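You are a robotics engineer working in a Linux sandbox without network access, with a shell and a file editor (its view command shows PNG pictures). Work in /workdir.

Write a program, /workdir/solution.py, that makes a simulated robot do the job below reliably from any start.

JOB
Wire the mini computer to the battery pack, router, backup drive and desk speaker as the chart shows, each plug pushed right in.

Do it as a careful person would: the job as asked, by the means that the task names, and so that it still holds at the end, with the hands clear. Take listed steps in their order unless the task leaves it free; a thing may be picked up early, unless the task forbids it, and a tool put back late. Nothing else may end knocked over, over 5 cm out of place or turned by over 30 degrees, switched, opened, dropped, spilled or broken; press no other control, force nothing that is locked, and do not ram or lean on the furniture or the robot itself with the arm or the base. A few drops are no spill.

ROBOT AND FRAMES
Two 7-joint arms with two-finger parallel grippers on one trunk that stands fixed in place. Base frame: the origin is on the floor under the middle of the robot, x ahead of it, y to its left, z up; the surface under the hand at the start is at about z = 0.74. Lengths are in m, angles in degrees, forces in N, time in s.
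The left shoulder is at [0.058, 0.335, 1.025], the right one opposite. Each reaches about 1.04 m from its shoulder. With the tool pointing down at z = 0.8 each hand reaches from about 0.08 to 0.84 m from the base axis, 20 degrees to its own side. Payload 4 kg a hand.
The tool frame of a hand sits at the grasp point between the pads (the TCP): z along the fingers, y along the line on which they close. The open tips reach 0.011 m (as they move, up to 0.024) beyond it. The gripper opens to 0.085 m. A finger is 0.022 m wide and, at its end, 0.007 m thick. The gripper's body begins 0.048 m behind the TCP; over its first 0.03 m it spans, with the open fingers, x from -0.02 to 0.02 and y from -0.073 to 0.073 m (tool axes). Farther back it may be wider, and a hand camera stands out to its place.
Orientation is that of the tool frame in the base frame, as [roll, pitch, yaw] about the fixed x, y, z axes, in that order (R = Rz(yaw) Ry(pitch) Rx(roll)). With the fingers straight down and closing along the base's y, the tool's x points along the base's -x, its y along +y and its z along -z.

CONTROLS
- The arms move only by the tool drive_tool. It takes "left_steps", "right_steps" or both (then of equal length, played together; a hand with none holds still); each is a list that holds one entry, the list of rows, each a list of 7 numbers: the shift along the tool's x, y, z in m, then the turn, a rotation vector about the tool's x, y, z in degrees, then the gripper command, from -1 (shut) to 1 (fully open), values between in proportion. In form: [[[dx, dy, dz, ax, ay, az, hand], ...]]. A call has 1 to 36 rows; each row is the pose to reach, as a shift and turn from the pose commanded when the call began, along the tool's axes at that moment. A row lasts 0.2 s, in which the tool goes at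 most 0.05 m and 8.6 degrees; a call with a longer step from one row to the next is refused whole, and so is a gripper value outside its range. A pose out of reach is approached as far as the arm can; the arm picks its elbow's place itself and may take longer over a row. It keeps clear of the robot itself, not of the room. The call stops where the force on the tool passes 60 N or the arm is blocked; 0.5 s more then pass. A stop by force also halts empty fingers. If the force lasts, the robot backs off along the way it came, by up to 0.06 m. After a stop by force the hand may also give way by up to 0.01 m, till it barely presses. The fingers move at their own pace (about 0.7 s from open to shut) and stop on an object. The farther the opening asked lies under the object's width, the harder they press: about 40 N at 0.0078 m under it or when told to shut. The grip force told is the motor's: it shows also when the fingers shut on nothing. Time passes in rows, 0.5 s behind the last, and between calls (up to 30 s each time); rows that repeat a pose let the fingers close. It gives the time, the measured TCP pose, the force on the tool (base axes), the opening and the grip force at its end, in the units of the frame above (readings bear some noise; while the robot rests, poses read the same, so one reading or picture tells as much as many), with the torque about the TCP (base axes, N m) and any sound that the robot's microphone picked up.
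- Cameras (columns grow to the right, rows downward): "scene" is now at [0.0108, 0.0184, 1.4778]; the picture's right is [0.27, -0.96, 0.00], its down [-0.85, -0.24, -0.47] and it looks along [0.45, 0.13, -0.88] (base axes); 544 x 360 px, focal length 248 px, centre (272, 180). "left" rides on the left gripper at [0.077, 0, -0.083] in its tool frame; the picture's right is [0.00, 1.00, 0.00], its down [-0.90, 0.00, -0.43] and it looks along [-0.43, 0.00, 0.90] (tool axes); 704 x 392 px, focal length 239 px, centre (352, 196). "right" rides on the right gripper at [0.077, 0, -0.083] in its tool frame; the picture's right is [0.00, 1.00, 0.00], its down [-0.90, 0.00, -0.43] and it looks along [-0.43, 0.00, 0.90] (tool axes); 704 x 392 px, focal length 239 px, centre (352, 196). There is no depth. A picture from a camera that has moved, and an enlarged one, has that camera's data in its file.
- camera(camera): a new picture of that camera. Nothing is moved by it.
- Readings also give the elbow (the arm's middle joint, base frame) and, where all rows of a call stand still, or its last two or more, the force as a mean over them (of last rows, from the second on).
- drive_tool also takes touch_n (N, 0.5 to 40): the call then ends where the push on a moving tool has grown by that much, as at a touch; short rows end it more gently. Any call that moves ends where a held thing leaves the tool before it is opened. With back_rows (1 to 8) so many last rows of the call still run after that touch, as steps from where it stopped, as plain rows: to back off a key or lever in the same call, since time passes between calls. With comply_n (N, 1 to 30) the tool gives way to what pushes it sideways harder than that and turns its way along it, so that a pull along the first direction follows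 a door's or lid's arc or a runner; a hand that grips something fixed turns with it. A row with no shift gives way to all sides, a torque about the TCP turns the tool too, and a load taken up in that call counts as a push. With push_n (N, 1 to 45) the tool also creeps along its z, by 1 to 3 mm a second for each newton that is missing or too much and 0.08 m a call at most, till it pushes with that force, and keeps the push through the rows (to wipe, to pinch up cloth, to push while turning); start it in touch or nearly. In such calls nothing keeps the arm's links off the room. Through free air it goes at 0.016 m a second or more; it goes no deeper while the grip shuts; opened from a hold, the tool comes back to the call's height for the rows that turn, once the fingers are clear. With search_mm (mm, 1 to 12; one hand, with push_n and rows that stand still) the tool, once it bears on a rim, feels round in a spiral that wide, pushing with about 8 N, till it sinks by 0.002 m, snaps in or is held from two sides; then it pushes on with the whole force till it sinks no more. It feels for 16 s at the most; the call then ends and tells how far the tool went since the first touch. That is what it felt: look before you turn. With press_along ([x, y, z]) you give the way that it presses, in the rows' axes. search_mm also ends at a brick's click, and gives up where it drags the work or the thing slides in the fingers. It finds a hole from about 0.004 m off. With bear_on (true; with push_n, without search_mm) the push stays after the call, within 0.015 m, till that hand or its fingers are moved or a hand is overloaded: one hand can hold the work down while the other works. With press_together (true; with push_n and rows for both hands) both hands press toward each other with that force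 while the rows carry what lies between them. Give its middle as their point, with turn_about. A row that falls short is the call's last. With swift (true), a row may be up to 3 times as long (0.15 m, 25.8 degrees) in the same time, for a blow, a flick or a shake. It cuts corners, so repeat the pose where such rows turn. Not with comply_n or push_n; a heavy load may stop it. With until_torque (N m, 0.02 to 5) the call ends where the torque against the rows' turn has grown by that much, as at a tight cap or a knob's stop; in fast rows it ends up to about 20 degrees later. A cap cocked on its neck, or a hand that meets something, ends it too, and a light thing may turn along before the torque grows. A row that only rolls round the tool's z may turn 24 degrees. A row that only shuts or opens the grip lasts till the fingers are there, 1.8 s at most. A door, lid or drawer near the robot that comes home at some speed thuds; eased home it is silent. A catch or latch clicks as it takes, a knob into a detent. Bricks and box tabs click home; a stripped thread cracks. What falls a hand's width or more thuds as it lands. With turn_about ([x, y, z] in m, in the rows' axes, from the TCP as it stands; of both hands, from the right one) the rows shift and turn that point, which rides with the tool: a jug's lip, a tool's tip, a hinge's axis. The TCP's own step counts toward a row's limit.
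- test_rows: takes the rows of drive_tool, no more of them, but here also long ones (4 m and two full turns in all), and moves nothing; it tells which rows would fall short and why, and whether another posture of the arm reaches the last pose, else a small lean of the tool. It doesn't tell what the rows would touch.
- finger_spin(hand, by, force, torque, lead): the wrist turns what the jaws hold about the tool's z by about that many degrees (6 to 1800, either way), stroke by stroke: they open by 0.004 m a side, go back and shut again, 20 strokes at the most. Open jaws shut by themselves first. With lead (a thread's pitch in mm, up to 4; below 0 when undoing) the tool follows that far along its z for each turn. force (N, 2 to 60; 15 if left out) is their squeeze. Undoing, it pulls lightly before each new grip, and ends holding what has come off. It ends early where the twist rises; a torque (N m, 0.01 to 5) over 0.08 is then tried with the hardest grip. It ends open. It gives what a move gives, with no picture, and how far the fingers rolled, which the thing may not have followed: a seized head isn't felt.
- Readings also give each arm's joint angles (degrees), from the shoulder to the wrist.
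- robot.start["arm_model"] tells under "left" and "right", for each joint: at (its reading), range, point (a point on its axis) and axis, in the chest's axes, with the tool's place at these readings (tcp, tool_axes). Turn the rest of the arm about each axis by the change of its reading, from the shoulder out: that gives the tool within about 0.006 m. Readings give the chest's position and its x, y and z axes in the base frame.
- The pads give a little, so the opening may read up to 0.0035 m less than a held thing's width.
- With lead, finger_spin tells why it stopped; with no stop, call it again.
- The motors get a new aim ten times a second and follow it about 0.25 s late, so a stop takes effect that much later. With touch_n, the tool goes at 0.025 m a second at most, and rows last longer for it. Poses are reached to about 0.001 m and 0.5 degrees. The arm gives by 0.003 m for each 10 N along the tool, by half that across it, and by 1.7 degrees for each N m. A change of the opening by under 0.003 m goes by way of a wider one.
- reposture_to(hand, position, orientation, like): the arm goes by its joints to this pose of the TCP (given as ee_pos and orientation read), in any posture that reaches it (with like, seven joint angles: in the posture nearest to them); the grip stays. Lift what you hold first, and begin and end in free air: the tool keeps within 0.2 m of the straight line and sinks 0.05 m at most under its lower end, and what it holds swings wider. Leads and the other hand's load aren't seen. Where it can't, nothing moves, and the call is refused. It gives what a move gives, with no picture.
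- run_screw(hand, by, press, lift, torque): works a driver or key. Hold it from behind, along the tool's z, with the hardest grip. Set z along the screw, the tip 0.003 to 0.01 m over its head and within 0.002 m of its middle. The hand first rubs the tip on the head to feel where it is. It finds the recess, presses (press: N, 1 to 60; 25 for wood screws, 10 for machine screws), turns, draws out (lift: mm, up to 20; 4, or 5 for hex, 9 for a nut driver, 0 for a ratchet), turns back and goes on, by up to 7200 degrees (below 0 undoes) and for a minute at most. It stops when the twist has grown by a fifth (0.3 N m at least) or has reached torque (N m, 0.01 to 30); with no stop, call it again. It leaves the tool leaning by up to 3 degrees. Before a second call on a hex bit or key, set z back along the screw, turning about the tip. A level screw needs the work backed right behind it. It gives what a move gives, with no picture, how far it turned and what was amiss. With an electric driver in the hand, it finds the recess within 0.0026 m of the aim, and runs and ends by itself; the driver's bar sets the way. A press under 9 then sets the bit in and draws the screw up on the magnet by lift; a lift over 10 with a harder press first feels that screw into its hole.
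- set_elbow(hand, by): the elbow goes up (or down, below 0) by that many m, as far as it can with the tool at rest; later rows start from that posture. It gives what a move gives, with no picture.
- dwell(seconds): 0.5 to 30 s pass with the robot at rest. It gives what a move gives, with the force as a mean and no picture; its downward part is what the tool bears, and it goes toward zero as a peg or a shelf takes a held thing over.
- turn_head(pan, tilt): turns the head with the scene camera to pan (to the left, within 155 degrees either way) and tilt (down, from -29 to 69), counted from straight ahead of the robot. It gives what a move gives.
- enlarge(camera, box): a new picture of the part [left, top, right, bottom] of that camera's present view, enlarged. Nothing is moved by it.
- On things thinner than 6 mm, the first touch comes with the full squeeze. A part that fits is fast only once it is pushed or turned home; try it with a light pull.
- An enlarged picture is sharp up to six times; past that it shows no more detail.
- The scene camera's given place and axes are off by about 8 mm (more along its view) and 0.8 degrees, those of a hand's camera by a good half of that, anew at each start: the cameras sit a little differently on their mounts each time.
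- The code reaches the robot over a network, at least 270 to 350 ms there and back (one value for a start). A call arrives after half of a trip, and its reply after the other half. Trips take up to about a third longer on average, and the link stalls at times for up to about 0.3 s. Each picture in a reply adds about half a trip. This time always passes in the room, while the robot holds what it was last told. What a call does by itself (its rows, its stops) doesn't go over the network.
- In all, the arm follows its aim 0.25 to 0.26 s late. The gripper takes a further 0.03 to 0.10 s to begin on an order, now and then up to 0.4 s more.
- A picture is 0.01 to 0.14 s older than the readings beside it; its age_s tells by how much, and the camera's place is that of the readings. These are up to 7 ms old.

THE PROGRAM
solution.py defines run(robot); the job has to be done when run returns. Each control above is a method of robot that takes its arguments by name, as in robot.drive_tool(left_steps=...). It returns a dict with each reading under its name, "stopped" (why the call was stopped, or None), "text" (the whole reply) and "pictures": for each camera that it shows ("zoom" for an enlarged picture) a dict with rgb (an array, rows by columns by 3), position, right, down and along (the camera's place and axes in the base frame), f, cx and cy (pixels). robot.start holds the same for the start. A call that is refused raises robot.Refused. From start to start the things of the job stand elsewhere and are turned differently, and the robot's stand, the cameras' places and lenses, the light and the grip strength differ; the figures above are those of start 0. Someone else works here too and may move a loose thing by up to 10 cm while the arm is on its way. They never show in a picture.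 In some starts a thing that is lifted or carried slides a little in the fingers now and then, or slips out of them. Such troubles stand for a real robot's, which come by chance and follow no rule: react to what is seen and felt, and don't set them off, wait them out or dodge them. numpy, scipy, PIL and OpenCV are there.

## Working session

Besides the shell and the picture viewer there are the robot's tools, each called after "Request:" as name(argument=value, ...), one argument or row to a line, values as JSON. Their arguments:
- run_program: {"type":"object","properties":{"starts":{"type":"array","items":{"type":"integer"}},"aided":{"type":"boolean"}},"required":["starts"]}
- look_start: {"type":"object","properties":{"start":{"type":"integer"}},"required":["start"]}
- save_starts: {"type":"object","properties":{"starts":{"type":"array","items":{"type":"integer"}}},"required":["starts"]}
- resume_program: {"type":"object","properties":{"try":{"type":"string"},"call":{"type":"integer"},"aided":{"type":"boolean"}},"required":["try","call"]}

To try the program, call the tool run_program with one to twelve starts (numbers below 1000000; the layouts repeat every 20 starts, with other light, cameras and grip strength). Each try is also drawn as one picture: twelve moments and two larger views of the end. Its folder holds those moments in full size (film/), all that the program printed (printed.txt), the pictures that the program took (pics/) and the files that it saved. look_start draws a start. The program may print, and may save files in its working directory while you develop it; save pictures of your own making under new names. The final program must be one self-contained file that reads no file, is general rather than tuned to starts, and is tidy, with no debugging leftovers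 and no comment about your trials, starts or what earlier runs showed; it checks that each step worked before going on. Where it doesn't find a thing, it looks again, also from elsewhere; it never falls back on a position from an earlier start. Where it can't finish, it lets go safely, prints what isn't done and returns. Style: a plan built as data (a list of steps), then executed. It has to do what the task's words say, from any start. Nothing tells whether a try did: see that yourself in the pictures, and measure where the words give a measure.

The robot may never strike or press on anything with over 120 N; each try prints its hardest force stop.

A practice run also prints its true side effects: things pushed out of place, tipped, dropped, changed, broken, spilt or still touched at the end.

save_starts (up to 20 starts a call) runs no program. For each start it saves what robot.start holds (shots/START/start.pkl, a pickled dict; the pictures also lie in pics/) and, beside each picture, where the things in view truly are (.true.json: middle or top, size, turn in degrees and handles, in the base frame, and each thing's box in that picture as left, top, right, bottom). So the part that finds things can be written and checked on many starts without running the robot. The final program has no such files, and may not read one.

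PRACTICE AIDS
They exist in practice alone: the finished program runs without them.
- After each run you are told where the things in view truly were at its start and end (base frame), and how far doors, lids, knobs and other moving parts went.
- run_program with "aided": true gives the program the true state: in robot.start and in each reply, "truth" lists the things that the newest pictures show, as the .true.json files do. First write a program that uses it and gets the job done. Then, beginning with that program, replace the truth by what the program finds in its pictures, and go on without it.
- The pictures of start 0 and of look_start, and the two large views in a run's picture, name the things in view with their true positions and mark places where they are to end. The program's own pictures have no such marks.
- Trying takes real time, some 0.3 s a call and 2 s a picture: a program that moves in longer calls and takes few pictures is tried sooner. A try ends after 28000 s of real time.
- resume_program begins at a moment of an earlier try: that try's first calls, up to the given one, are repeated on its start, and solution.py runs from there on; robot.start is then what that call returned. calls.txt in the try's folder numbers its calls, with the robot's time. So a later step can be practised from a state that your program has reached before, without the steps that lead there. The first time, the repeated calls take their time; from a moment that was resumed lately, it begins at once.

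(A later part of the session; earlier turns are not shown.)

```bash
cd /workdir && cat src/c_plugs.py
```

```text
# ---------------------------------------------------------------- seeing the plugs

CABLE_WIDTH = 0.0045
HOLD_BACK = 16.0    # mm from the front of a plug's body to the middle of the fingers


@lru_cache
def plug_solids(lead):
    """The corners of a plug's body, of its sleeve and of the first bit of its cable, in its own frame."""
    shape = PLUGS[lead]
    angles = np.radians(np.arange(7.5, 360, 15))
    circle = np.stack([np.cos(angles), np.sin(angles)], 1)

    def ring(x, radius, straight=(0.0, 0.0)):
        return np.column_stack([np.full(len(circle), x), radius * circle + np.sign(circle) * straight]) * MM

    corner = shape.width / 2 if shape.round else 1.5
    straight = (shape.width / 2 - corner, shape.height / 2 - corner)
    rear, end = -shape.body, -shape.body - shape.sleeve
    body = [ring(x, corner - inset, straight) for x, inset in ((0, 0.8), (-0.8, 0), (rear + 1, 0), (rear, 1))]
    return (np.vstack(body), np.vstack([ring(rear, 3.9), ring(end, 2.7)]),
            np.vstack([ring(end + 1, 2.8), ring(end - 10, 4.0)]))


def likeness(colours, lead, desk):
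    """How much each colour is that of this lead rather than the desk's or another lead's, 0 to 1."""
    colours = colours - desk
    own = np.array(PLUGS[lead].colour)
    result = np.ones(colours.shape[:-1])
    for other in [(0.0, 0.0)] + [shape.colour for name, shape in PLUGS.items() if name != lead]:
        way = own - other
        share = (colours[..., :2] - other) @ way / (way @ way)
        result = np.minimum(result, 2 * share - 0.5)
    if lead == "power":
        result = np.minimum(result, (0.05 - colours[..., 2]) / 0.25)
    return np.clip(result, 0, 1).astype(np.float32)


def edge_image(view, lead, desk, shaded):
    """An image that falls by about 1 across the outline of a lead's plug, also in front of a dark device."""
    image, brightness = likeness(view.colours, lead, desk), view.colours[..., 2] - desk[2]
    if lead == "power":
        return image - brightness / 0.3
    if lead == "data" and not shaded:   # pink that is darker than the desk is then a mirror image
        return np.clip((brightness + 0.2) / 0.45, 0, image)
    return image


def outline(view, plug):
    """Points on the outline of a plug's coloured parts, in its own frame, and their outward normals."""
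    solids = plug_solids(plug.lead)
    pixels = [view.project(plug.placed(corners)).astype(np.float32) for corners in solids]
    orders = [cv2.convexHull(p, returnPoints=False)[:, 0] for p in pixels]
    spacing = 0.8 * MM / view.pixel_size(plug.middle)
    points, normals = [], []
    for k in (0, 1):
        loop = np.append(orders[k], orders[k][0])
        edges = np.diff(pixels[k][loop], axis=0)
        run = np.append(0, np.cumsum(np.linalg.norm(edges, axis=1)))
        for at in np.arange(spacing / 2, run[-1], spacing):
            i = np.searchsorted(run, at) - 1
            share = (at - run[i]) / (run[i + 1] - run[i])
            pixel = tuple(map(float, pixels[k][loop[i]] + share * edges[i]))
            if all(cv2.pointPolygonTest(pixels[j][orders[j]], pixel, True) < -spacing for j in range(3) if j != k):
                normal = np.array([edges[i, 1], -edges[i, 0]]) / (run[i + 1] - run[i])
                points.append((1 - share) * solids[k][loop[i]] + share * solids[k][loop[i + 1]])
                normals.append(normal * np.sign(normal @ (pixel - pixels[k].mean(0))))
    return np.array(points), np.array(normals)


def find_edges(image, pixels, normals, reach, depth):
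    """Along each normal, how far off the image falls most (all in pixels), and whether it falls enough."""
    step = min(0.5, depth / 2)
    side = max(2, round(depth / step))
    offsets = step * np.arange(-round(reach / step) - side - 1, round(reach / step) + side + 2)
    at = (pixels[:, None] + offsets[:, None] * normals[:, None]).astype(np.float32)
    profiles = cv2.remap(image, at[..., 0], at[..., 1], cv2.INTER_LINEAR, borderMode=cv2.BORDER_REPLICATE)
    falls = ndimage.correlate1d(profiles, np.sign(np.arange(side, -side - 1, -1)) / side)[:, side:-side]
    places = offsets[side:-side]
    best = 1 + (np.minimum(falls, 1 + 0.05 * falls) - 0.15 * np.abs(places) / reach)[:, 1:-1].argmax(1)
    before, fall, after = (falls[np.arange(len(best)), best + k] for k in (-1, 0, 1))
    peak = np.clip((after - before) / np.maximum(2 * (2 * fall - before - after), 1e-6), -1, 1)
    return places[best] + step * peak, fall > 0.45


def fit_plug(view, image, plug, slack, reaches=(4.0, 2.0, 1.0)):
    """Fit a plug's outline to an image of its colour; also gives the share of the outline that was found.

    slack tells how far it is likely to be off along its x, y, z (mm) and about them (degrees).
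    A seventh unknown takes up how far the colour spreads beyond the outline.
    """
    size = view.pixel_size(plug.middle) / MM
    slack = np.append(slack, 0.2 + 0.3 * size)
    free = slack > 0

    def changed(x):
        change = np.zeros(7)
        change[free] = x
        axes = plug.axes @ Rotation.from_rotvec(change[3:6], degrees=True).as_matrix()
        return Plug(plug.lead, plug.middle + plug.axes @ change[:3] * MM + plug.shape.body * MM / 2 * axes[:, 0], axes)

    x, share = np.zeros(free.sum()), 0.0
    for reach in reaches:
        points, normals = outline(view, changed(x))
        pixels = view.project(changed(x).placed(points)) + x[-1] / size * normals
        offsets, found = find_edges(image, pixels, normals, max(reach / size, 2), max(1.0 / size, 1.5))
        if found.sum() < 10:
            return plug, 0.0
        edges = (pixels + offsets[:, None] * normals)[found]

        def misses(trial):
            gaps = (view.project(changed(trial).placed(points[found])) - edges) * normals[found]
            return np.append(size * gaps.sum(1) + trial[-1], 0.5 * trial / slack[free])

        bounds = [[*np.full(len(x) - 1, sign * np.inf), spread] for sign, spread in ((-1, -0.2), (1, 0.5 + size))]
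        fit = least_squares(misses, x, bounds=bounds, loss="soft_l1", f_scale=max(0.15, 0.4 * size))
        x = fit.x
        share = np.sum(np.abs(fit.fun[:found.sum()]) < 0.5 + 0.7 * size) / len(points)
    return changed(x), float(share)


def fit_tilt(view, image, level):
    """A lying plug with the tilt that a bent cable may give it; a slight one is taken for none."""
    plug = level
    for _ in range(3):
        fit, share = fit_plug(view, image, plug, (3, 3, 0, 0, 8, 5), (2.5, 1.0))
        z = lying_plug(fit.lead, fit.middle, fit.yaw, fit.pitch).middle[2]
        plug = lying_plug(fit.lead, view.on_level(view.project(fit.middle), z), fit.yaw, fit.pitch)
    return plug if abs(plug.pitch) > 4.5 and share > 0.7 else level


class DeskMap:
    """A picture as seen from straight above, at the height of a lying plug; rows run along y."""

    def __init__(self, view, low, high, step):
        self.view, self.step = view, step
        self.corner = np.array([low[0], low[1], DESK_Z + 5 * MM])
        self.shape = round((high[1] - low[1]) / step), round((high[0] - low[0]) / step)

    def flatten(self, image, outside=0):
        return self.view.flatten(image.astype(np.float32), self.corner, [self.step, 0, 0], [0, self.step, 0],
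                                 self.shape, outside)

    def point(self, row, column):
        return self.corner + self.step * np.array([column, row, 0])

    def read(self, flat, points):
        """The values of a flattened image at an array of points."""
        places = (points - self.corner)[..., 1::-1] / self.step
        return ndimage.map_coordinates(flat, np.moveaxis(places, -1, 0), order=1)


def desk_colour(view, computer):
    """The usual colour of the desk before the devices."""
    patch = DeskMap(view, (computer.x - 0.2, computer.y - 0.35), (computer.x - 0.03, computer.y + 0.35), 3 * MM)
    colours = patch.flatten(view.colours).reshape(-1, 3)
    return np.median(colours[colours[:, 2] > 1], 0)


def plug_kernel(lead, yaw, step):
    """Weights that favour a plug's body and cable with nothing of their colour beside or before them."""
    shape = PLUGS[lead]
    grid = np.arange(-round(42 * MM / step), round(42 * MM / step) + 1) * step / MM
    c, s, _ = ahead(yaw)
    x, y = c * grid + s * grid[:, None], np.abs(c * grid[:, None] - s * grid)
    half, wide = shape.body / 2, shape.width / 2
    zones = (((np.abs(x) < half - 1) & (y < wide - 0.5), 1.0),
             ((x < -half) & (x > -half - 22) & (y < 2.2), 0.4),
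             ((np.abs(x) < half) & (y > wide + 5) & (y < wide + 10), -0.5),
             ((x > half + 6) & (x < half + 18) & (y < wide + 3), -0.5),
             ((x < -half - 8) & (x > -half - 24) & (y > 6) & (y < 12), -0.5))
    return sum(zone * weight / zone.sum() for zone, weight in zones).astype(np.float32) / 1.4


def spot_plugs(view, image, lead, low, high):
    """The plugs of a lead that lie within a rectangle of the desk, each with a score, best first."""
    desk = DeskMap(view, low, high, 1.5 * MM)
    flat = desk.flatten(image)
    yaws = np.arange(-180, 180, 15)
    responses = np.array([cv2.filter2D(flat, -1, plug_kernel(lead, yaw, desk.step), borderType=cv2.BORDER_CONSTANT)
                          for yaw in yaws])
    best = responses.max(0)
    peaks = np.argwhere((best == ndimage.maximum_filter(best, 15)) & (best > 0.4))
    found = []
    for row, column in sorted(peaks, key=lambda peak: -best[tuple(peak)])[:6]:
        guess = lying_plug(lead, desk.point(row, column), yaws[responses[:, row, column].argmax()])
        plug, share = fit_plug(view, image, guess, (5, 5, 0, 0, 0, 15))
        found.append(((share + best[row, column]) / 2, plug))
    return sorted(found, key=lambda entry: -entry[0])


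@dataclass(frozen=True, eq=False)
class Hold:
    """A place on a lying lead for the fingers: its point and heading, the lead's width, the tips' height."""
    point: np.ndarray
    yaw: float
    width: float
    height: float = 0.0

    @property
    def opening(self):
        return self.width + 0.012

    @property
    def room_needed(self):
        return self.opening / 2 + 0.009


def body_hold(plug):
    return Hold(plug.placed(np.array([-HOLD_BACK, 0, -plug.shape.height / 2]) * MM), plug.yaw, plug.shape.width * MM)


class Surroundings:
    """How much room other cables and plugs leave round a lying plug, in a picture from above it."""

    def __init__(self, view, plug, images):
        self.plug = plug
        self.map = DeskMap(view, plug.middle - 0.2, plug.middle + 0.2, MM)
        self.cable = self.trace(cv2.GaussianBlur(self.map.flatten(images[plug.lead]), (0, 0), 1.5))
        taken = self.map.flatten(np.max(list(images.values()), 0), outside=1) > 0.5
        points = self.map.point(0, 0) + MM * np.dstack([*np.indices(self.map.shape)[::-1], np.zeros(self.map.shape)])
        local = (points - plug.nose) @ plug.axes / MM
        lane = (np.abs(local[..., 1]) < plug.shape.width / 2 + 3) & (local[..., 0] < plug.shape.tip + 3)
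        tip, own = lane & (local[..., 0] > -3), lane & (local[..., 0] > -plug.shape.body - plug.shape.sleeve - 3)
        for hold in self.cable:
            own |= np.linalg.norm(points - hold.point, axis=2) < 7 * MM
        foreign = self.map.flatten(np.max([images[lead] for lead in PLUGS if lead != plug.lead], 0)) > 0.5
        taken = (ndimage.binary_opening(taken & ~own, np.ones((2, 2)))
                 | ndimage.binary_opening(foreign & ~tip, np.ones((3, 3))))
        self.room = ndimage.distance_transform_edt(~taken) * MM if taken.any() else np.ones(self.map.shape)

    def trace(self, own):
        """Holds along the plug's own cable, from the sleeve on."""
        shape = self.plug.shape
        holds = [Hold(self.plug.along(-shape.body - shape.sleeve), self.plug.yaw, CABLE_WIDTH)]
        while len(holds) < 22:
            yaws = holds[-1].yaw + np.arange(-16, 17, 2)
            rays = holds[-1].point - np.array([np.outer([4, 8, 12], MM * ahead(yaw)) for yaw in yaws])
            seen = self.map.read(own, rays).mean(1) - 0.004 * np.abs(yaws - holds[-1].yaw)
            step = holds[-1].point - 6 * MM * ahead(yaws[seen.argmax()])
            holds.append(Hold(step, yaws[seen.argmax()], CABLE_WIDTH))
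        return holds

    def spare(self, hold):
        """How much more room there is round a hold than the fingers need."""
        span = hold.point + np.outer([-9, 0, 6], MM * ahead(hold.yaw))
        return self.map.read(self.room, span).min() - hold.room_needed

    def spare_to_lift(self, plug):
        """The same for a plug that is to be lifted, whose tip must come up freely as well."""
        tip = plug.along(np.array([0, plug.shape.tip]))
        return min(self.spare(body_hold(plug)), self.map.read(self.room, tip).min() - 0.011)

    @cached_property
    def free_holds(self):
        """The holds on the plug and its cable that have room, the roomy ones near the plug first."""
        holds = [hold for hold in (body_hold(self.plug), *self.cable[3:14]) if self.spare(hold) > -MM]
        return sorted(holds, key=lambda hold: -min(self.spare(hold), 2 * MM))

    def better_place(self, hold, room, suits, toward):
        """Where to slide the plug by a hold: a near place that suits and has this room, best toward a point."""
        def cost(shift, plug):
            way = self.map.read(self.room, hold.point + np.outer(np.linspace(0, 1, 32), shift))
            crossing = (np.maximum.accumulate(np.minimum(way, hold.room_needed)) - way).max()
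            spare = self.spare_to_lift(plug)
            return (np.linalg.norm(shift) + 0.4 * abs(plug.middle[1] - toward[1])
                    + 8 * max(0.010 - spare, 0) + 2 * max(room - spare, 0) + 15 * max(crossing, 0))

        turned = turn("z", np.clip(self.plug.yaw, -30, 30) - self.plug.yaw)
        places = []
        for shift in map(np.array, product(np.arange(-12, 13) / 100, np.arange(-12, 13) / 100, [0.0])):
            plug = self.plug.carried(hold.point + shift - turned @ hold.point, turned)
            if np.linalg.norm(shift) > 0.015:
                places.append((cost(shift, plug) + (not suits(plug)), plug))
        return min(places, key=lambda place: place[0])[1]
```

```bash
cd /workdir && cat src/d_arm.py
```

```text
# ---------------------------------------------------------------- the arms

FULL_OPENING = 0.085
FINGER_WIDTH = 0.022
FINGER_THICKNESS = 0.0075
MOST_ROWS = 36
SHOULDER = np.array([0.058, 0.335, 1.025])
WRIST = np.array([0.0, 0.0, -0.31])     # in the tool frame
EASY_POSTURE = [-35.0, 30.0, -80.0, 95.0, 35.0, 80.0, 125.0]    # elbow up and out, no joint near its end


class Trouble(Exception):
    """A step went wrong; its caller may try it again."""


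def finger_reach(opening):
    """How far the finger tips lie beyond the TCP."""
    return np.sqrt(0.0571 ** 2 - (opening / 2 - 0.0049) ** 2) - 0.0328


def hand_boxes(opening):
    """Boxes (low corner, high corner) in the tool frame that enclose a hand; the fingers come first."""
    tip, inner = finger_reach(opening), opening / 2
    one_side = [((-0.011, inner, tip - 0.038), (0.011, inner + FINGER_THICKNESS, tip)),
                ((-0.010, inner, tip - 0.038), (0.010, inner + 0.015, tip - 0.007)),
                ((-0.014, inner, tip - 0.060), (0.014, inner + 0.030, tip - 0.032)),
                ((-0.020, inner / 2, tip - 0.075), (0.020, min(inner + 0.055, 0.073), tip - 0.052))]
    mirrored = [((low[0], -high[1], low[2]), (high[0], -low[1], high[2])) for low, high in one_side]
    return np.array(one_side + mirrored + [((-0.020, -0.070, -0.090), (0.020, 0.070, -0.048)),
                                           ((-0.040, -0.045, -0.140), (0.040, 0.045, -0.080)),
                                           ((-0.047, -0.047, -0.300), (0.085, 0.047, -0.140)),
                                           ((0.040, -0.025, -0.115), (0.100, 0.025, -0.062))])


def box_corners(box):
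    return np.array(list(product(*box.T)))


@lru_cache
def hand_points(opening):
    """Points on the surface of a hand, in the tool frame."""
    clouds = []
    for low, high in hand_boxes(opening):
        grid = np.array(list(product(*(np.linspace(a, b, int((b - a) / 0.014) + 2) for a, b in zip(low, high)))))
        clouds.append(grid[(np.isclose(grid, low) | np.isclose(grid, high)).any(1)])
    return np.vstack(clouds)


@dataclass(frozen=True, eq=False)
class Pose:
    position: np.ndarray
    axes: np.ndarray

    def shifted(self, shift):
        return Pose(self.position + shift, self.axes)

    def raised_to(self, z):
        return self.shifted(max(0.0, z - self.position[2]) * UP)

    def placed(self, points):
        return self.position + points @ self.axes.T

    def row_to(self, other):
        """The shift and turn from this pose to another, along this one's axes."""
        turned = Rotation.from_matrix(self.axes.T @ other.axes).as_rotvec(degrees=True)
        return np.append(self.axes.T @ (other.position - self.position), turned)

    def toward(self, other, share):
        row = share * self.row_to(other)
        return Pose(self.placed(row[:3]), self.axes @ Rotation.from_rotvec(row[3:], degrees=True).as_matrix())


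def between(poses, step, degrees):
    """Poses along the straight lines through these, no farther apart than step and degrees."""
    for start, end in zip(poses, poses[1:]):
        row = start.row_to(end)
        count = int(np.ceil(max(np.linalg.norm(row[:3]) / step, np.linalg.norm(row[3:]) / degrees) - 0.01))
        yield from (start.toward(end, (k + 1) / count) for k in range(count))


class Arm:
    """One arm with its gripper and camera. Both arms share the newest readings."""

    def __init__(self, robot, side, readings):
        self.robot, self.side, self.readings = robot, side, readings
        self.sign = 1 if side == "left" else -1
        self.opening = FULL_OPENING
        self.mount = np.zeros(6)
        self.heard = ""
        self.first_pose, self.first_picture = self.pose, robot.start["pictures"][side]

    @property
    def pose(self):
        position, angles = (self.readings[f"{self.side}_{name}"] for name in ("ee_pos", "orientation"))
        return Pose(np.array(position), turn("xyz", *angles))

    @property
    def force(self):
        return np.array(self.readings.get(f"{self.side}_mean force", self.readings[f"{self.side}_force"]))

    @property
    def width(self):
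        return self.readings[f"{self.side}_gripper_width"]

    def steps(self, rows):
        command = 2 * self.opening / FULL_OPENING - 1
        return {f"{self.side}_steps": [[[*map(float, row), float(command)] for row in rows]]}

    def drive(self, rows, **options):
        """Play rows; gives why they were stopped, if they were."""
        return self.take_in(self.robot.drive_tool(**self.steps(rows), **options))

    def reposture(self, pose):
        """Go by the joints to a pose high above the desk, ending in an easy posture."""
        orientation = Rotation.from_matrix(pose.axes).as_euler("xyz", degrees=True)
        self.take_in(self.robot.reposture_to(hand=self.side, position=pose.position.tolist(),
                                             orientation=orientation.tolist(), like=EASY_POSTURE))

    def take_in(self, reply):
        self.readings.clear()
        self.readings.update(reply)
        self.heard += " ".join(line for line in reply["text"].splitlines() if line.startswith("heard"))
        return reply["stopped"]

    def unstretched(self, pose):
        """A pose, drawn back toward the robot if it would need the elbow almost straight."""
        shoulder = SHOULDER * [1, self.sign, 1]
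        while np.linalg.norm(pose.placed(WRIST) - shoulder) > 0.69 and pose.position[0] > 0.4:
            pose = pose.shifted([-0.005, 0, 0])
        return pose

    def reaches(self, poses):
        rows = [self.pose.row_to(pose) for pose in poses]
        return "every row is in reach" in self.robot.test_rows(**self.steps(rows))["text"]

    def follow(self, poses, step=0.04, degrees=7.5, rest=1, **options):
        """Go through these poses in free air."""
        path = list(between([self.pose, *poses], step, degrees)) or [poses[-1]]
        path += [path[-1]] * rest
        for first in range(0, len(path), MOST_ROWS):
            stopped = self.drive([self.pose.row_to(pose) for pose in path[first:first + MOST_ROWS]], **options)
            if stopped:
                raise Trouble(f"the {self.side} arm was stopped: {stopped}")
        miss = self.pose.row_to(poses[-1])
        if np.linalg.norm(miss[:3]) > 0.012 or np.linalg.norm(miss[3:]) > 5:
            raise Trouble(f"the {self.side} arm fell short of its aim")

    def settle(self, pose, along=None, within=0.4 * MM, tries=3):
        """Work off the last small error; one along the given direction doesn't count."""
        for _ in range(tries):
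            miss = pose.position - self.pose.position
            if along is not None:
                miss -= along * (miss @ along)
            if np.linalg.norm(miss) < within:
                break
            self.drive([self.pose.row_to(pose)] * 2)

    def nudge(self, shift, rows=1, rest=2, **options):
        """Shift the commanded pose, whatever the arm has given under load."""
        row = np.append(self.pose.axes.T @ shift, np.zeros(3))
        return self.drive([row * min(1.0, (k + 1) / rows) for k in range(rows + rest)], **options)

    def grip(self, opening):
        self.opening = opening
        self.drive([np.zeros(6)] * 2)

    def view_of(self, picture):
        fingers = [self.pose.placed(box_corners(box)) for box in hand_boxes(self.width)[:8]]
        return View(picture, self.mount, fingers)

    def look(self, at=None, zoom=1.0):
        """A new picture, enlarged round a point if one is given."""
        if at is None:
            return self.view_of(self.robot.camera(camera=self.side)["pictures"][self.side])
        first = self.first_pose
        pixel = View(self.first_picture, self.mount).project(first.placed((at - self.pose.position) @ self.pose.axes))
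        size = np.array(self.first_picture["rgb"].shape[1::-1])
        corner = np.clip(pixel - size / zoom / 2, 0, size - size / zoom)
        box = [float(value) for value in (*corner, *(corner + size / zoom))]
        return self.view_of(self.robot.enlarge(camera=self.side, box=box)["pictures"]["zoom"])
```

```bash
cd /workdir && cat src/e_job.py
```

```text
# ---------------------------------------------------------------- the job

LEAN = 16.0             # the fingers lean toward the tip, so that the hand stays off the device
CARRY_HEIGHT = 0.068    # a carried plug passes over the leads that are already in
LOOK_HEIGHT = 0.175     # a hand that only looks stays above the tallest device
STAND_OFF = 0.020       # from the tip to the socket, for the last look
MOUTH = 0.003           # a tip that is deeper than this is guided by the socket
SNAG = 4.5              # a lead that is moved pulls less than this, unless it has caught on something
AIMS = ((0, 0), (0, 0), (0, 1.3), (0, -1.3), (1.3, 0), (-1.3, 0))   # mm to the left and up, tried in turn


def grasp_pose(hold, lean=LEAN, turned=0.0):
    """Where the hand takes a hold, with the lower corners of its finger tips on the desk."""
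    axes = tool_axes(hold.yaw + turned, lean)
    tips = np.array([*hold.point[:2], DESK_Z + FINGER_WIDTH / 2 * abs(np.sin(np.radians(lean)))])
    return Pose(tips - finger_reach(hold.width) * axes[:, 2], axes)


def in_hand(plug, pose):
    return plug.seen_from(pose.position, pose.axes)


def pose_for(held, plug):
    """The hand's pose that puts a plug held in it at the place of another."""
    axes = plug.axes @ held.axes.T
    return Pose(plug.nose - axes @ held.nose, axes)


class Job:
    """What is known of the desk, and the steps of the work. An end is a device's name and a socket's label."""

    def __init__(self, robot):
        readings = dict(robot.start)
        self.arms = {side: Arm(robot, side, readings) for side in ("left", "right")}
        self.mishaps = (Trouble, robot.Refused, ValueError, cv2.error)
        self.devices = {}
        self.desk_colour = {}
        self.seated = set()
        self.untouched = set()  # ends that were seen seated since a lead was last gripped
        self.phantoms = []      # places where a closer look found no plug
        self.awkward = False    # the last plug could not be taken or carried from where it lay

    def socket(self, end):
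        return self.devices[end[0]].socket(end[1])

    def seat(self, end):
        return seated_plug(self.devices[end[0]], end[1])

    def other(self, arm):
        return self.arms["right" if arm.side == "left" else "left"]

    # ---- getting about

    def clearance(self, poses, opening):
        points = np.vstack([pose.placed(hand_points(round(opening, 3))) for pose in poses])
        points = points[points[:, 2] < DESK_Z + 0.2]
        return min([device.distance(points).min(initial=1.0) for device in self.devices.values()], default=1.0)

    def route(self, start, goal, opening, lowest=DESK_Z + 0.085):
        """A way that goes up, over and down, as low as keeps clear of the devices."""
        wanted = min(0.012, self.clearance([start, goal], opening) - MM)
        for z, back in product(np.arange(lowest, DESK_Z + 0.25, 0.04), (0.0, 0.05)):
            way = [start, *(pose.raised_to(z).shifted([-back, 0, 0]) for pose in (start, goal)), goal]
            if self.clearance(list(between(way, 0.015, 8)) or [goal], opening) >= wanted:
                return way[1:]
        raise Trouble("there is no clear way for the hand")

    def rest_pose(self, arm):
        middle = self.devices[COMPUTER].y if self.devices else 0.0
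        return Pose(np.array([0.45, middle / 2 + arm.sign * 0.5, 1.06]), tool_axes(arm.sign * 45, 0))

    def park(self, arm):
        rest = self.rest_pose(arm)
        if np.linalg.norm(arm.pose.position - rest.position) > 0.06:
            arm.follow(self.route(arm.pose, rest, arm.opening, DESK_Z + 0.2), rest=0)

    def go(self, arm, goal, opening):
        """Take an empty hand somewhere, with the other one out of its way."""
        self.park(self.other(arm))
        way = self.route(arm.pose, goal, max(arm.opening, opening))
        arm.opening = opening
        arm.follow(way)

    def go_to_look(self, arm, position, yaw, lean):
        self.go(arm, arm.unstretched(Pose(position, tool_axes(yaw, lean))), FULL_OPENING)

    def let_go(self, arm):
        """Take the load off the fingers, open them a little and draw them back."""
        arm.nudge(arm.force * 0.4 * MM)
        arm.grip(min(arm.width + 0.012, FULL_OPENING))
        arm.follow([arm.pose.shifted(-0.05 * arm.pose.axes[:, 2])], step=0.015, rest=0)

    def withdraw(self):
        """Bring both hands to rest, empty and in an easy posture, from wherever they are."""
        for arm in self.arms.values():
            with suppress(*self.mishaps):
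                if arm.opening == 0:
                    self.let_go(arm)
            with suppress(*self.mishaps):
                self.park(arm)
            with suppress(*self.mishaps):
                if arm.pose.position[2] > DESK_Z + 0.25:
                    arm.reposture(self.rest_pose(arm))

    # ---- finding the devices

    def survey(self):
        """Find all devices from afar, with more pictures and a wider search while one is missing."""
        views = []
        for x, y, lean, *search in ((0.38, 0.19, 35, 0.05, 9), (0.36, 0.30, 40, 0.12, 9), (0.44, 0.10, 25, 0.12, 24)):
            for arm in self.arms.values():
                arm.reposture(Pose(np.array([x, arm.sign * y - 0.03, 1.0]), tool_axes(0, lean)))
                views.append(arm.look())
                arm.reposture(self.rest_pose(arm))
            devices = spot_devices(views[-4:], *search)
            if len(devices) == len(FRONTS):
                break
        if COMPUTER not in devices:
            raise Trouble("the computer is not to be seen")
        self.devices.update(devices)

    def calibrate(self, side):
        """Work out how a hand's camera sits, from the computer's sockets seen from four sides."""
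        arm, sightings = self.arms[side], []
        computer = self.devices[COMPUTER]
        for turned, lean, back, up in ((0, 0, 0.06, 0.21), (-30 * arm.sign, 10, 0.10, 0.15),
                                       (0, 28, 0.075, 0.125), (20 * arm.sign, 10, 0.10, 0.15)):
            yaw = computer.yaw + turned
            self.go_to_look(arm, computer.point(0.0, up) - back * ahead(yaw), yaw, lean)
            if side not in self.desk_colour:
                self.desk_colour[side] = desk_colour(arm.look(), computer)
            view = arm.look(computer.point(0.0), 1.5)
            _, seen = search_device(view, computer, 0.03, 0.025, [0], 1.5)
            _, seen = refine_device(view, seen, 1.0)
            pixels = {label: find_socket(view, seen, label) for label in FRONTS[COMPUTER].sockets}
            sightings += [(view.picture, label, pixel) for label, pixel in pixels.items() if pixel is not None]
        if len(sightings) < 12:
            self.park(arm)
            self.survey()
            raise Trouble("too few of the computer's sockets were seen")
        mount, computer, miss = solve_mount(sightings, computer)
        if miss > 0.3:
            raise Trouble("the pictures of the computer's sockets don't agree")
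        arm.mount, self.devices[COMPUTER] = mount, computer

    def locate(self, arm, name, turned=0.0):
        """Look closely at a device's front and note its place; if it isn't there, seek it from afar."""
        for again in (False, True):
            if again:
                self.park(arm)
                self.survey()
            if name in self.devices:
                device = self.devices[name]
                yaw = device.yaw + turned
                self.go_to_look(arm, device.point(0.0, LOOK_HEIGHT) - 0.06 * ahead(yaw), yaw, 12)
                view = arm.look(device.point(0.0, 0.04), 2.2 if name == COMPUTER else 2.8)
                _, device = search_device(view, device, 0.035, 0.03, range(-9, 10, 3), 1.0, ABOVE_PLUGS)
                for step in (1.0, 0.5):
                    score, device = refine_device(view, device, step, ABOVE_PLUGS)
                if score > 0.48:
                    self.devices[name] = device
                    return view
        raise Trouble(f"the {name} is not to be seen")

    def aim_at_socket(self, view, end):
        """Set a device's place by where a picture shows its empty socket; tells whether it does."""
        device = self.devices[end[0]]
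        pixel = find_socket(view, device, end[1])
        if pixel is not None:
            shift = view.on_level(pixel, DESK_Z + SOCKET_HEIGHT) - self.socket(end)
            self.devices[end[0]] = replace(device, x=device.x + shift[0], y=device.y + shift[1])
        return pixel is not None

    def examine(self, arm, end):
        """Whether a socket has its plug right in or is empty; a plug that is partly in is pushed home."""
        for turned in (0, -15 * arm.sign, 15 * arm.sign):
            view = self.locate(arm, end[0], turned)
            seat = self.seat(end)
            image = edge_image(view, seat.lead, self.desk_colour[arm.side], shaded=False)
            fits = (fit_plug(view, image, replace(seat, nose=seat.along(-out)), (6, 1.5, 0, 0, 0, 4), (6, 3, 1.5, 1))
                    for out in (0, 8))
            plug, share = max(fits, key=lambda fit: fit[1])
            if share < 0.6:
                if self.aim_at_socket(view, end):
                    return False
            elif (seat.nose - plug.nose) @ seat.axes[:, 0] < 3 * MM:
                self.seated.add(end)
                self.untouched.add(end)
                return True
            else:
                self.reseat(arm, plug, end)
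        raise Trouble(f"the {end[0]}'s {end[1]} socket is neither empty nor rightly filled")

    # ---- finding the plugs

    def lead_images(self, arm, view):
        """Where a picture shows the colour of each lead, leaving out fingers and devices."""
        shown = ~view.covered([*view.fingers, *(device.corners for device in self.devices.values())], 3 * MM)
        return {lead: likeness(view.colours, lead, self.desk_colour[arm.side]) * shown for lead in PLUGS}

    def loose_plugs(self, arm, view, lead, middle, half):
        """The loose plugs of a lead that a picture shows within a rectangle of the desk, the clearest first."""
        found = spot_plugs(view, self.lead_images(arm, view)[lead], lead, middle[:2] - half, middle[:2] + half)
        seated = [view.on_level(view.project(point), DESK_Z + 5 * MM) for end in CHART[lead] if end in self.seated
                  for point in self.seat(end).along(np.arange(0, -60, -8))]
        return [plug for score, plug in found
                if score > 0.58 and all(np.linalg.norm(plug.middle - point) > 0.012 for point in seated)]

    def plug_near(self, arm, view, plug, within):
        """The plug that a picture shows near where one was seen."""
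        for found in self.loose_plugs(arm, view, plug.lead, plug.middle, within + 0.04):
            if np.linalg.norm(found.middle - plug.middle) < within:
                return found
        self.phantoms.append(plug.middle)
        raise Trouble(f"the {plug.lead} plug is no longer where it was seen")

    def pair_up(self, arm, lead, ends):
        """The loose plugs with an empty socket each, so that the lead doesn't cross itself; the nearest first."""
        def doubts(plug):
            return sum(np.linalg.norm(plug.middle - place) < 0.01 for place in self.phantoms)

        x, y = self.devices[COMPUTER].x, np.mean([self.socket(end)[1] for end in CHART[lead]])
        plugs = []
        for aside, lean in ((0.0, 0), (0.0, -20), (0.15, -10), (-0.15, -10)):
            self.go_to_look(arm, np.array([x - 0.09, y + aside, 0.99]), 0, lean)
            for plug in self.loose_plugs(arm, arm.look(), lead, np.array([x - 0.17, y + aside]), np.array([0.2, 0.34])):
                if all(np.linalg.norm(plug.middle - known.middle) > 0.03 for known in plugs):
                    plugs.append(plug)
            if sum(not doubts(plug) for plug in plugs) >= len(ends):
                break
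        if not plugs:
            raise Trouble(f"no loose {lead} plug is to be seen")
        plugs = sorted(sorted(plugs, key=doubts)[:len(ends)], key=lambda plug: plug.middle[1])
        ends = sorted(ends, key=lambda end: self.socket(end)[1])
        pairs = zip(plugs, ends) if len(plugs) == len(ends) else product(plugs, ends)
        return sorted(pairs, key=lambda pair: np.linalg.norm(pair[0].tip - self.socket(pair[1])))[:len(plugs)]

    def look_down(self, arm, plug):
        """See from above what lies round a plug; one that a cable hides from here counts as where it was seen."""
        x, y, _ = plug.along(-25)
        self.go_to_look(arm, np.array([max(x + 0.058, 0.40), y, DESK_Z + LOOK_HEIGHT]), 0, -12)
        view = arm.look(plug.along(-25), 1.3)
        images = self.lead_images(arm, view)
        try:
            return Surroundings(view, self.plug_near(arm, view, plug, 0.02), images)
        except Trouble:
            around = Surroundings(view, plug, images)
            if around.spare(body_hold(plug)) > -0.005:
                raise
            return around

    # ---- taking a plug

    def can_take(self, arm, grasp, hold):
        beyond = grasp.shifted([-0.008, 0, -0.003])
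        return (self.clearance([grasp, grasp.shifted(0.05 * UP)], hold.opening) > 0.008
                and arm.reaches([grasp.shifted(0.1 * UP), beyond]))

    def is_handy(self, plug):
        """Whether a plug lies before the row of devices, neither close to one nor to the robot."""
        devices = self.devices.values()
        sides = [device.y for device in devices]
        return (plug.middle[0] > 0.40 and min(sides) < plug.middle[1] < max(sides)
                and all(plug.tip[0] < device.x and device.distance(plug.tip) > 0.05 for device in devices))

    def is_ready(self, arm, around):
        """Whether a hand can grip a plug's body where it lies."""
        hold = body_hold(around.plug)
        return around.spare(hold) > 0 and abs(hold.yaw) < 60 and self.can_take(arm, grasp_pose(hold), hold)

    def choose(self, arm, lead, ends):
        """The plug to go on with, with what lies round it, and its socket; one that is buried comes last."""
        for plug, end in self.pair_up(arm, lead, ends):
            around = self.look_down(arm, plug)
            if around.free_holds:
                break
        return around, end

    def prepare(self, arm, lead, ends):
        """Choose a plug and slide it, farther each time, until the hand can take it."""
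        around, end = self.choose(arm, lead, ends)
        for room in (0.012, 0.024, 0.036):
            if not self.awkward and self.is_ready(arm, around):
                break
            self.awkward = False
            self.slide(arm, around, end, room)
            around, end = self.choose(arm, lead, ends)
        return around, end

    def slide(self, arm, around, end, room):
        """Move a plug over the desk by any hold, hand and slant that will do.

        With no room anywhere it is taken by the top of its body, where no other cable gets pinched.
        """
        for hold in (*around.free_holds, replace(body_hold(around.plug), height=CABLE_WIDTH)):
            place = around.better_place(hold, room, self.is_handy, self.socket(end))
            for hand, turned, lean in product((arm, self.other(arm)), (0, 180), (0, -15, 15)):
                grasp = grasp_pose(hold, lean, turned)
                release = pose_for(in_hand(around.plug, grasp), place)
                if self.can_take(hand, grasp, hold) and self.can_take(hand, release, hold):
                    self.go(hand, grasp.shifted(0.05 * UP), hold.opening)
                    self.close_on(hand, grasp, hold)
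                    self.drag(hand, release)
                    self.set_down(hand)
                    return
        raise Trouble(f"no hand can get at the {around.plug.lead} plug")

    def drag(self, arm, goal):
        arm.follow([pose.shifted(0.008 * UP) for pose in (arm.pose, goal)], step=0.008, degrees=4, touch_n=SNAG)

    def close_on(self, arm, grasp, hold):
        """Feel for the desk on both sides of a hold and shut the fingers at its height."""
        arm.follow([grasp.shifted(0.03 * UP), grasp.shifted(0.016 * UP)], step=0.015)
        arm.settle(grasp.shifted(0.016 * UP), UP, 0.7 * MM)
        arm.nudge(-0.02 * UP, rows=10, rest=0, touch_n=3)
        self.awkward = True
        self.untouched.clear()
        rise = grasp.position[2] + hold.height - arm.pose.position[2]
        if rise < -3 * MM:
            raise Trouble("the fingers came down on something")
        if hold.height:
            arm.nudge(rise * UP)
        arm.grip(0.0)
        if not hold.width - 3.5 * MM < arm.width < hold.width + 1.5 * MM:
            raise Trouble("the fingers didn't shut on the lead alone")
        self.awkward = False

    def set_down(self, arm):
        arm.nudge(-0.02 * UP, rows=10, rest=0, touch_n=3)
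        self.let_go(arm)

    def pick(self, arm, plug):
        """Grip a lying plug after a last close look; gives its place in the hand."""
        self.go(arm, grasp_pose(body_hold(plug)).shifted(0.05 * UP), body_hold(plug).opening)
        view = arm.look(plug.middle, 3.0)
        plug = fit_tilt(view, self.lead_images(arm, view)[plug.lead], self.plug_near(arm, view, plug, 0.015))
        self.close_on(arm, grasp_pose(body_hold(plug), np.clip(LEAN + plug.pitch, 0, 25)), body_hold(plug))
        across = arm.pose.axes[:, 1]
        middle = plug.middle - across * ((plug.middle - arm.pose.position) @ across)
        yaw = np.degrees(np.arctan2(-across[0], across[1]))
        return in_hand(lying_plug(plug.lead, middle, yaw, plug.pitch), arm.pose)

    # ---- plugging in

    def before(self, held, end, gap):
        """The hand's pose with the held plug's tip that far before a socket."""
        seat = self.seat(end)
        return pose_for(held, seat).shifted(-(gap + held.shape.tip * MM) * seat.axes[:, 0])

    def carry(self, arm, goal, **options):
        """Take a held plug over the other leads to above a pose."""
        start, goal = (pose.raised_to(DESK_Z + CARRY_HEIGHT + 0.02) for pose in (arm.pose, goal))
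        way = [start, *self.route(start, goal, 0.02, start.position[2])]
        arm.follow(way, step=0.02, degrees=6, rest=0, **options)

    def line_up(self, arm, held, end):
        """Hold a plug before its socket and see both in one picture; gives its place in the hand."""
        arm.follow([self.before(held, end, gap) for gap in (STAND_OFF + 0.008, STAND_OFF)], step=0.012)
        plug = held.carried(arm.pose.position, arm.pose.axes)
        view = arm.look(plug.along(-5), 4.5)
        image = edge_image(view, plug.lead, self.desk_colour[arm.side], shaded=True)
        seen, share = fit_plug(view, image, plug, (4, 2, 0, 0, 4, 1), (6, 3, 1.5, 1))
        slip = seen.middle - plug.middle
        if share < 0.4 or abs(slip @ plug.axes[:, 0]) > 3.5 * MM or abs(seen.pitch - plug.pitch) > 7:
            raise Trouble(f"the {plug.lead} plug has shifted in the fingers")
        if not self.aim_at_socket(view, end):
            raise Trouble(f"the {end[0]}'s {end[1]} socket is no longer where it was seen")
        return replace(held, nose=held.nose + slip @ arm.pose.axes)

    def push(self, arm, mouth, frame):
        """Push a held plug in, from the pose with its tip at the socket's mouth on; tells whether it snapped.

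        Up to the mouth the hand keeps to its line; from there on it gives way to the socket.
        """
        arm.heard, rest = "", arm.force
        for _ in range(24):
            offset, force = (arm.pose.position - mouth.position) @ frame, (arm.force - rest) @ frame
            guided = offset[0] > MOUTH
            if "snap" in arm.heard or -force[0] > (25 if guided else 6) or offset[0] > 0.05:
                break
            aside = np.clip(0.15 * MM * force if guided else -0.7 * offset, -MM, MM)
            if arm.nudge(frame @ [0.0035 if guided else 0.0025, *aside[1:]], rows=2):
                break
        return "snap" in arm.heard

    def insert(self, arm, held, end):
        """Bring a held plug into its socket, aiming a little differently each time that it meets the rim."""
        self.awkward = True
        self.carry(arm, self.before(held, end, 0.05), touch_n=SNAG)
        self.awkward = False
        for aim in AIMS:
            seen = self.line_up(arm, held, end)
            frame = self.seat(end).axes
            mouth = self.before(seen, end, 0.0).shifted(frame @ [0, *aim] * MM)
            near = mouth.shifted(-0.003 * frame[:, 0])
            arm.follow([mouth.shifted(-0.008 * frame[:, 0])], step=0.007)
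            arm.follow([near], step=0.005)
            arm.settle(near, frame[:, 0])
            if self.push(arm, mouth, frame):
                return
        raise Trouble(f"the {held.lead} plug doesn't go into the {end[0]}")

    def put_back(self, arm, end, grasp):
        """Draw a plug that is still held away from its socket and lay it down."""
        if arm.width > 0.005:
            arm.follow([arm.pose.shifted(-0.035 * self.seat(end).axes[:, 0])], step=0.008, rest=0)
            self.carry(arm, grasp)
            arm.follow([grasp.shifted(0.014 * UP)], step=0.015)
            self.set_down(arm)

    def plug_in(self, arm, around, end):
        """Take a plug, draw its tip from under any cable before lifting it, and put it into a socket."""
        held, grasp = self.pick(arm, around.plug), arm.pose
        if around.spare_to_lift(around.plug) < 0:
            grasp = pose_for(held, around.better_place(body_hold(around.plug), 0.012, self.is_handy, self.socket(end)))
            self.drag(arm, grasp)
        try:
            self.insert(arm, held, end)
        except self.mishaps:
            self.put_back(arm, end, grasp)
            raise
        self.let_go(arm)

    def reseat(self, arm, plug, end):
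        """Grip a plug that hangs partly in its socket and push it home; if it won't go, lay it on the desk."""
        seat = self.seat(end)
        lying = lying_plug(plug.lead, seat.along(-90), seat.yaw)
        grasp = grasp_pose(body_hold(lying))
        held = in_hand(lying, grasp)
        pose = pose_for(held, plug)
        self.go(arm, pose.shifted(-0.05 * pose.axes[:, 2]), body_hold(plug).opening)
        arm.follow([pose], step=0.01)
        arm.grip(0.0)
        self.untouched.clear()
        if self.push(arm, self.before(held, end, 0.0), seat.axes):
            self.let_go(arm)
        else:
            self.put_back(arm, end, grasp)
            raise Trouble(f"the {plug.lead} plug doesn't go right into the {end[0]}")

    def wire(self, lead):
        """Plug in both ends of a lead; an end counts once a picture shows it right in, with the hand off it."""
        y = np.mean([self.devices[name].y for name, _ in CHART[lead] if name in self.devices])
        arm = self.arms["left" if y > self.devices[COMPUTER].y else "right"]
        for _ in range(4):
            empty = [end for end in CHART[lead] if end not in self.seated and not self.examine(arm, end)]
            if not empty:
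                return
            self.plug_in(arm, *self.prepare(arm, lead, empty))
        raise Trouble(f"a {lead} plug doesn't stay in")

    def recheck(self, lead):
        """Work on other leads can tug at this one: look at its ends again after it, and mend them if need be."""
        self.seated -= set(CHART[lead]) - self.untouched
        self.wire(lead)


# ---------------------------------------------------------------- the plan

@dataclass(frozen=True)
class Step:
    action: callable
    subjects: tuple = ()
    attempts: int = 3
    vital: bool = False


PLAN = [
    Step(Job.survey, vital=True),
    *(Step(Job.calibrate, (side,), vital=True) for side in ("right", "left")),
    *(Step(Job.wire, (lead,), attempts=8) for lead in CHART),
    *(Step(Job.recheck, (lead,), attempts=4) for _ in range(2) for lead in CHART),
]


def carry_out(job, step):
    """Try a step until it works or its attempts are used up; tells whether it worked."""
    for _ in range(step.attempts):
        try:
            step.action(job, *step.subjects)
            return True
        except job.mishaps as mishap:
            print(step.action.__name__, *step.subjects, "-", mishap)
            job.withdraw()
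    return False


def run(robot):
    job = Job(robot)
    for step in PLAN:
        if not carry_out(job, step) and step.vital:
            break
    job.withdraw()
    missing = [f"the {lead} plug is not in the {name}'s {label} socket"
               for lead, ends in CHART.items() for name, label in ends if (name, label) not in job.seated]
    print("Not done: " + "; ".join(missing) if missing else "Done: all four leads are plugged in at both ends.")
```

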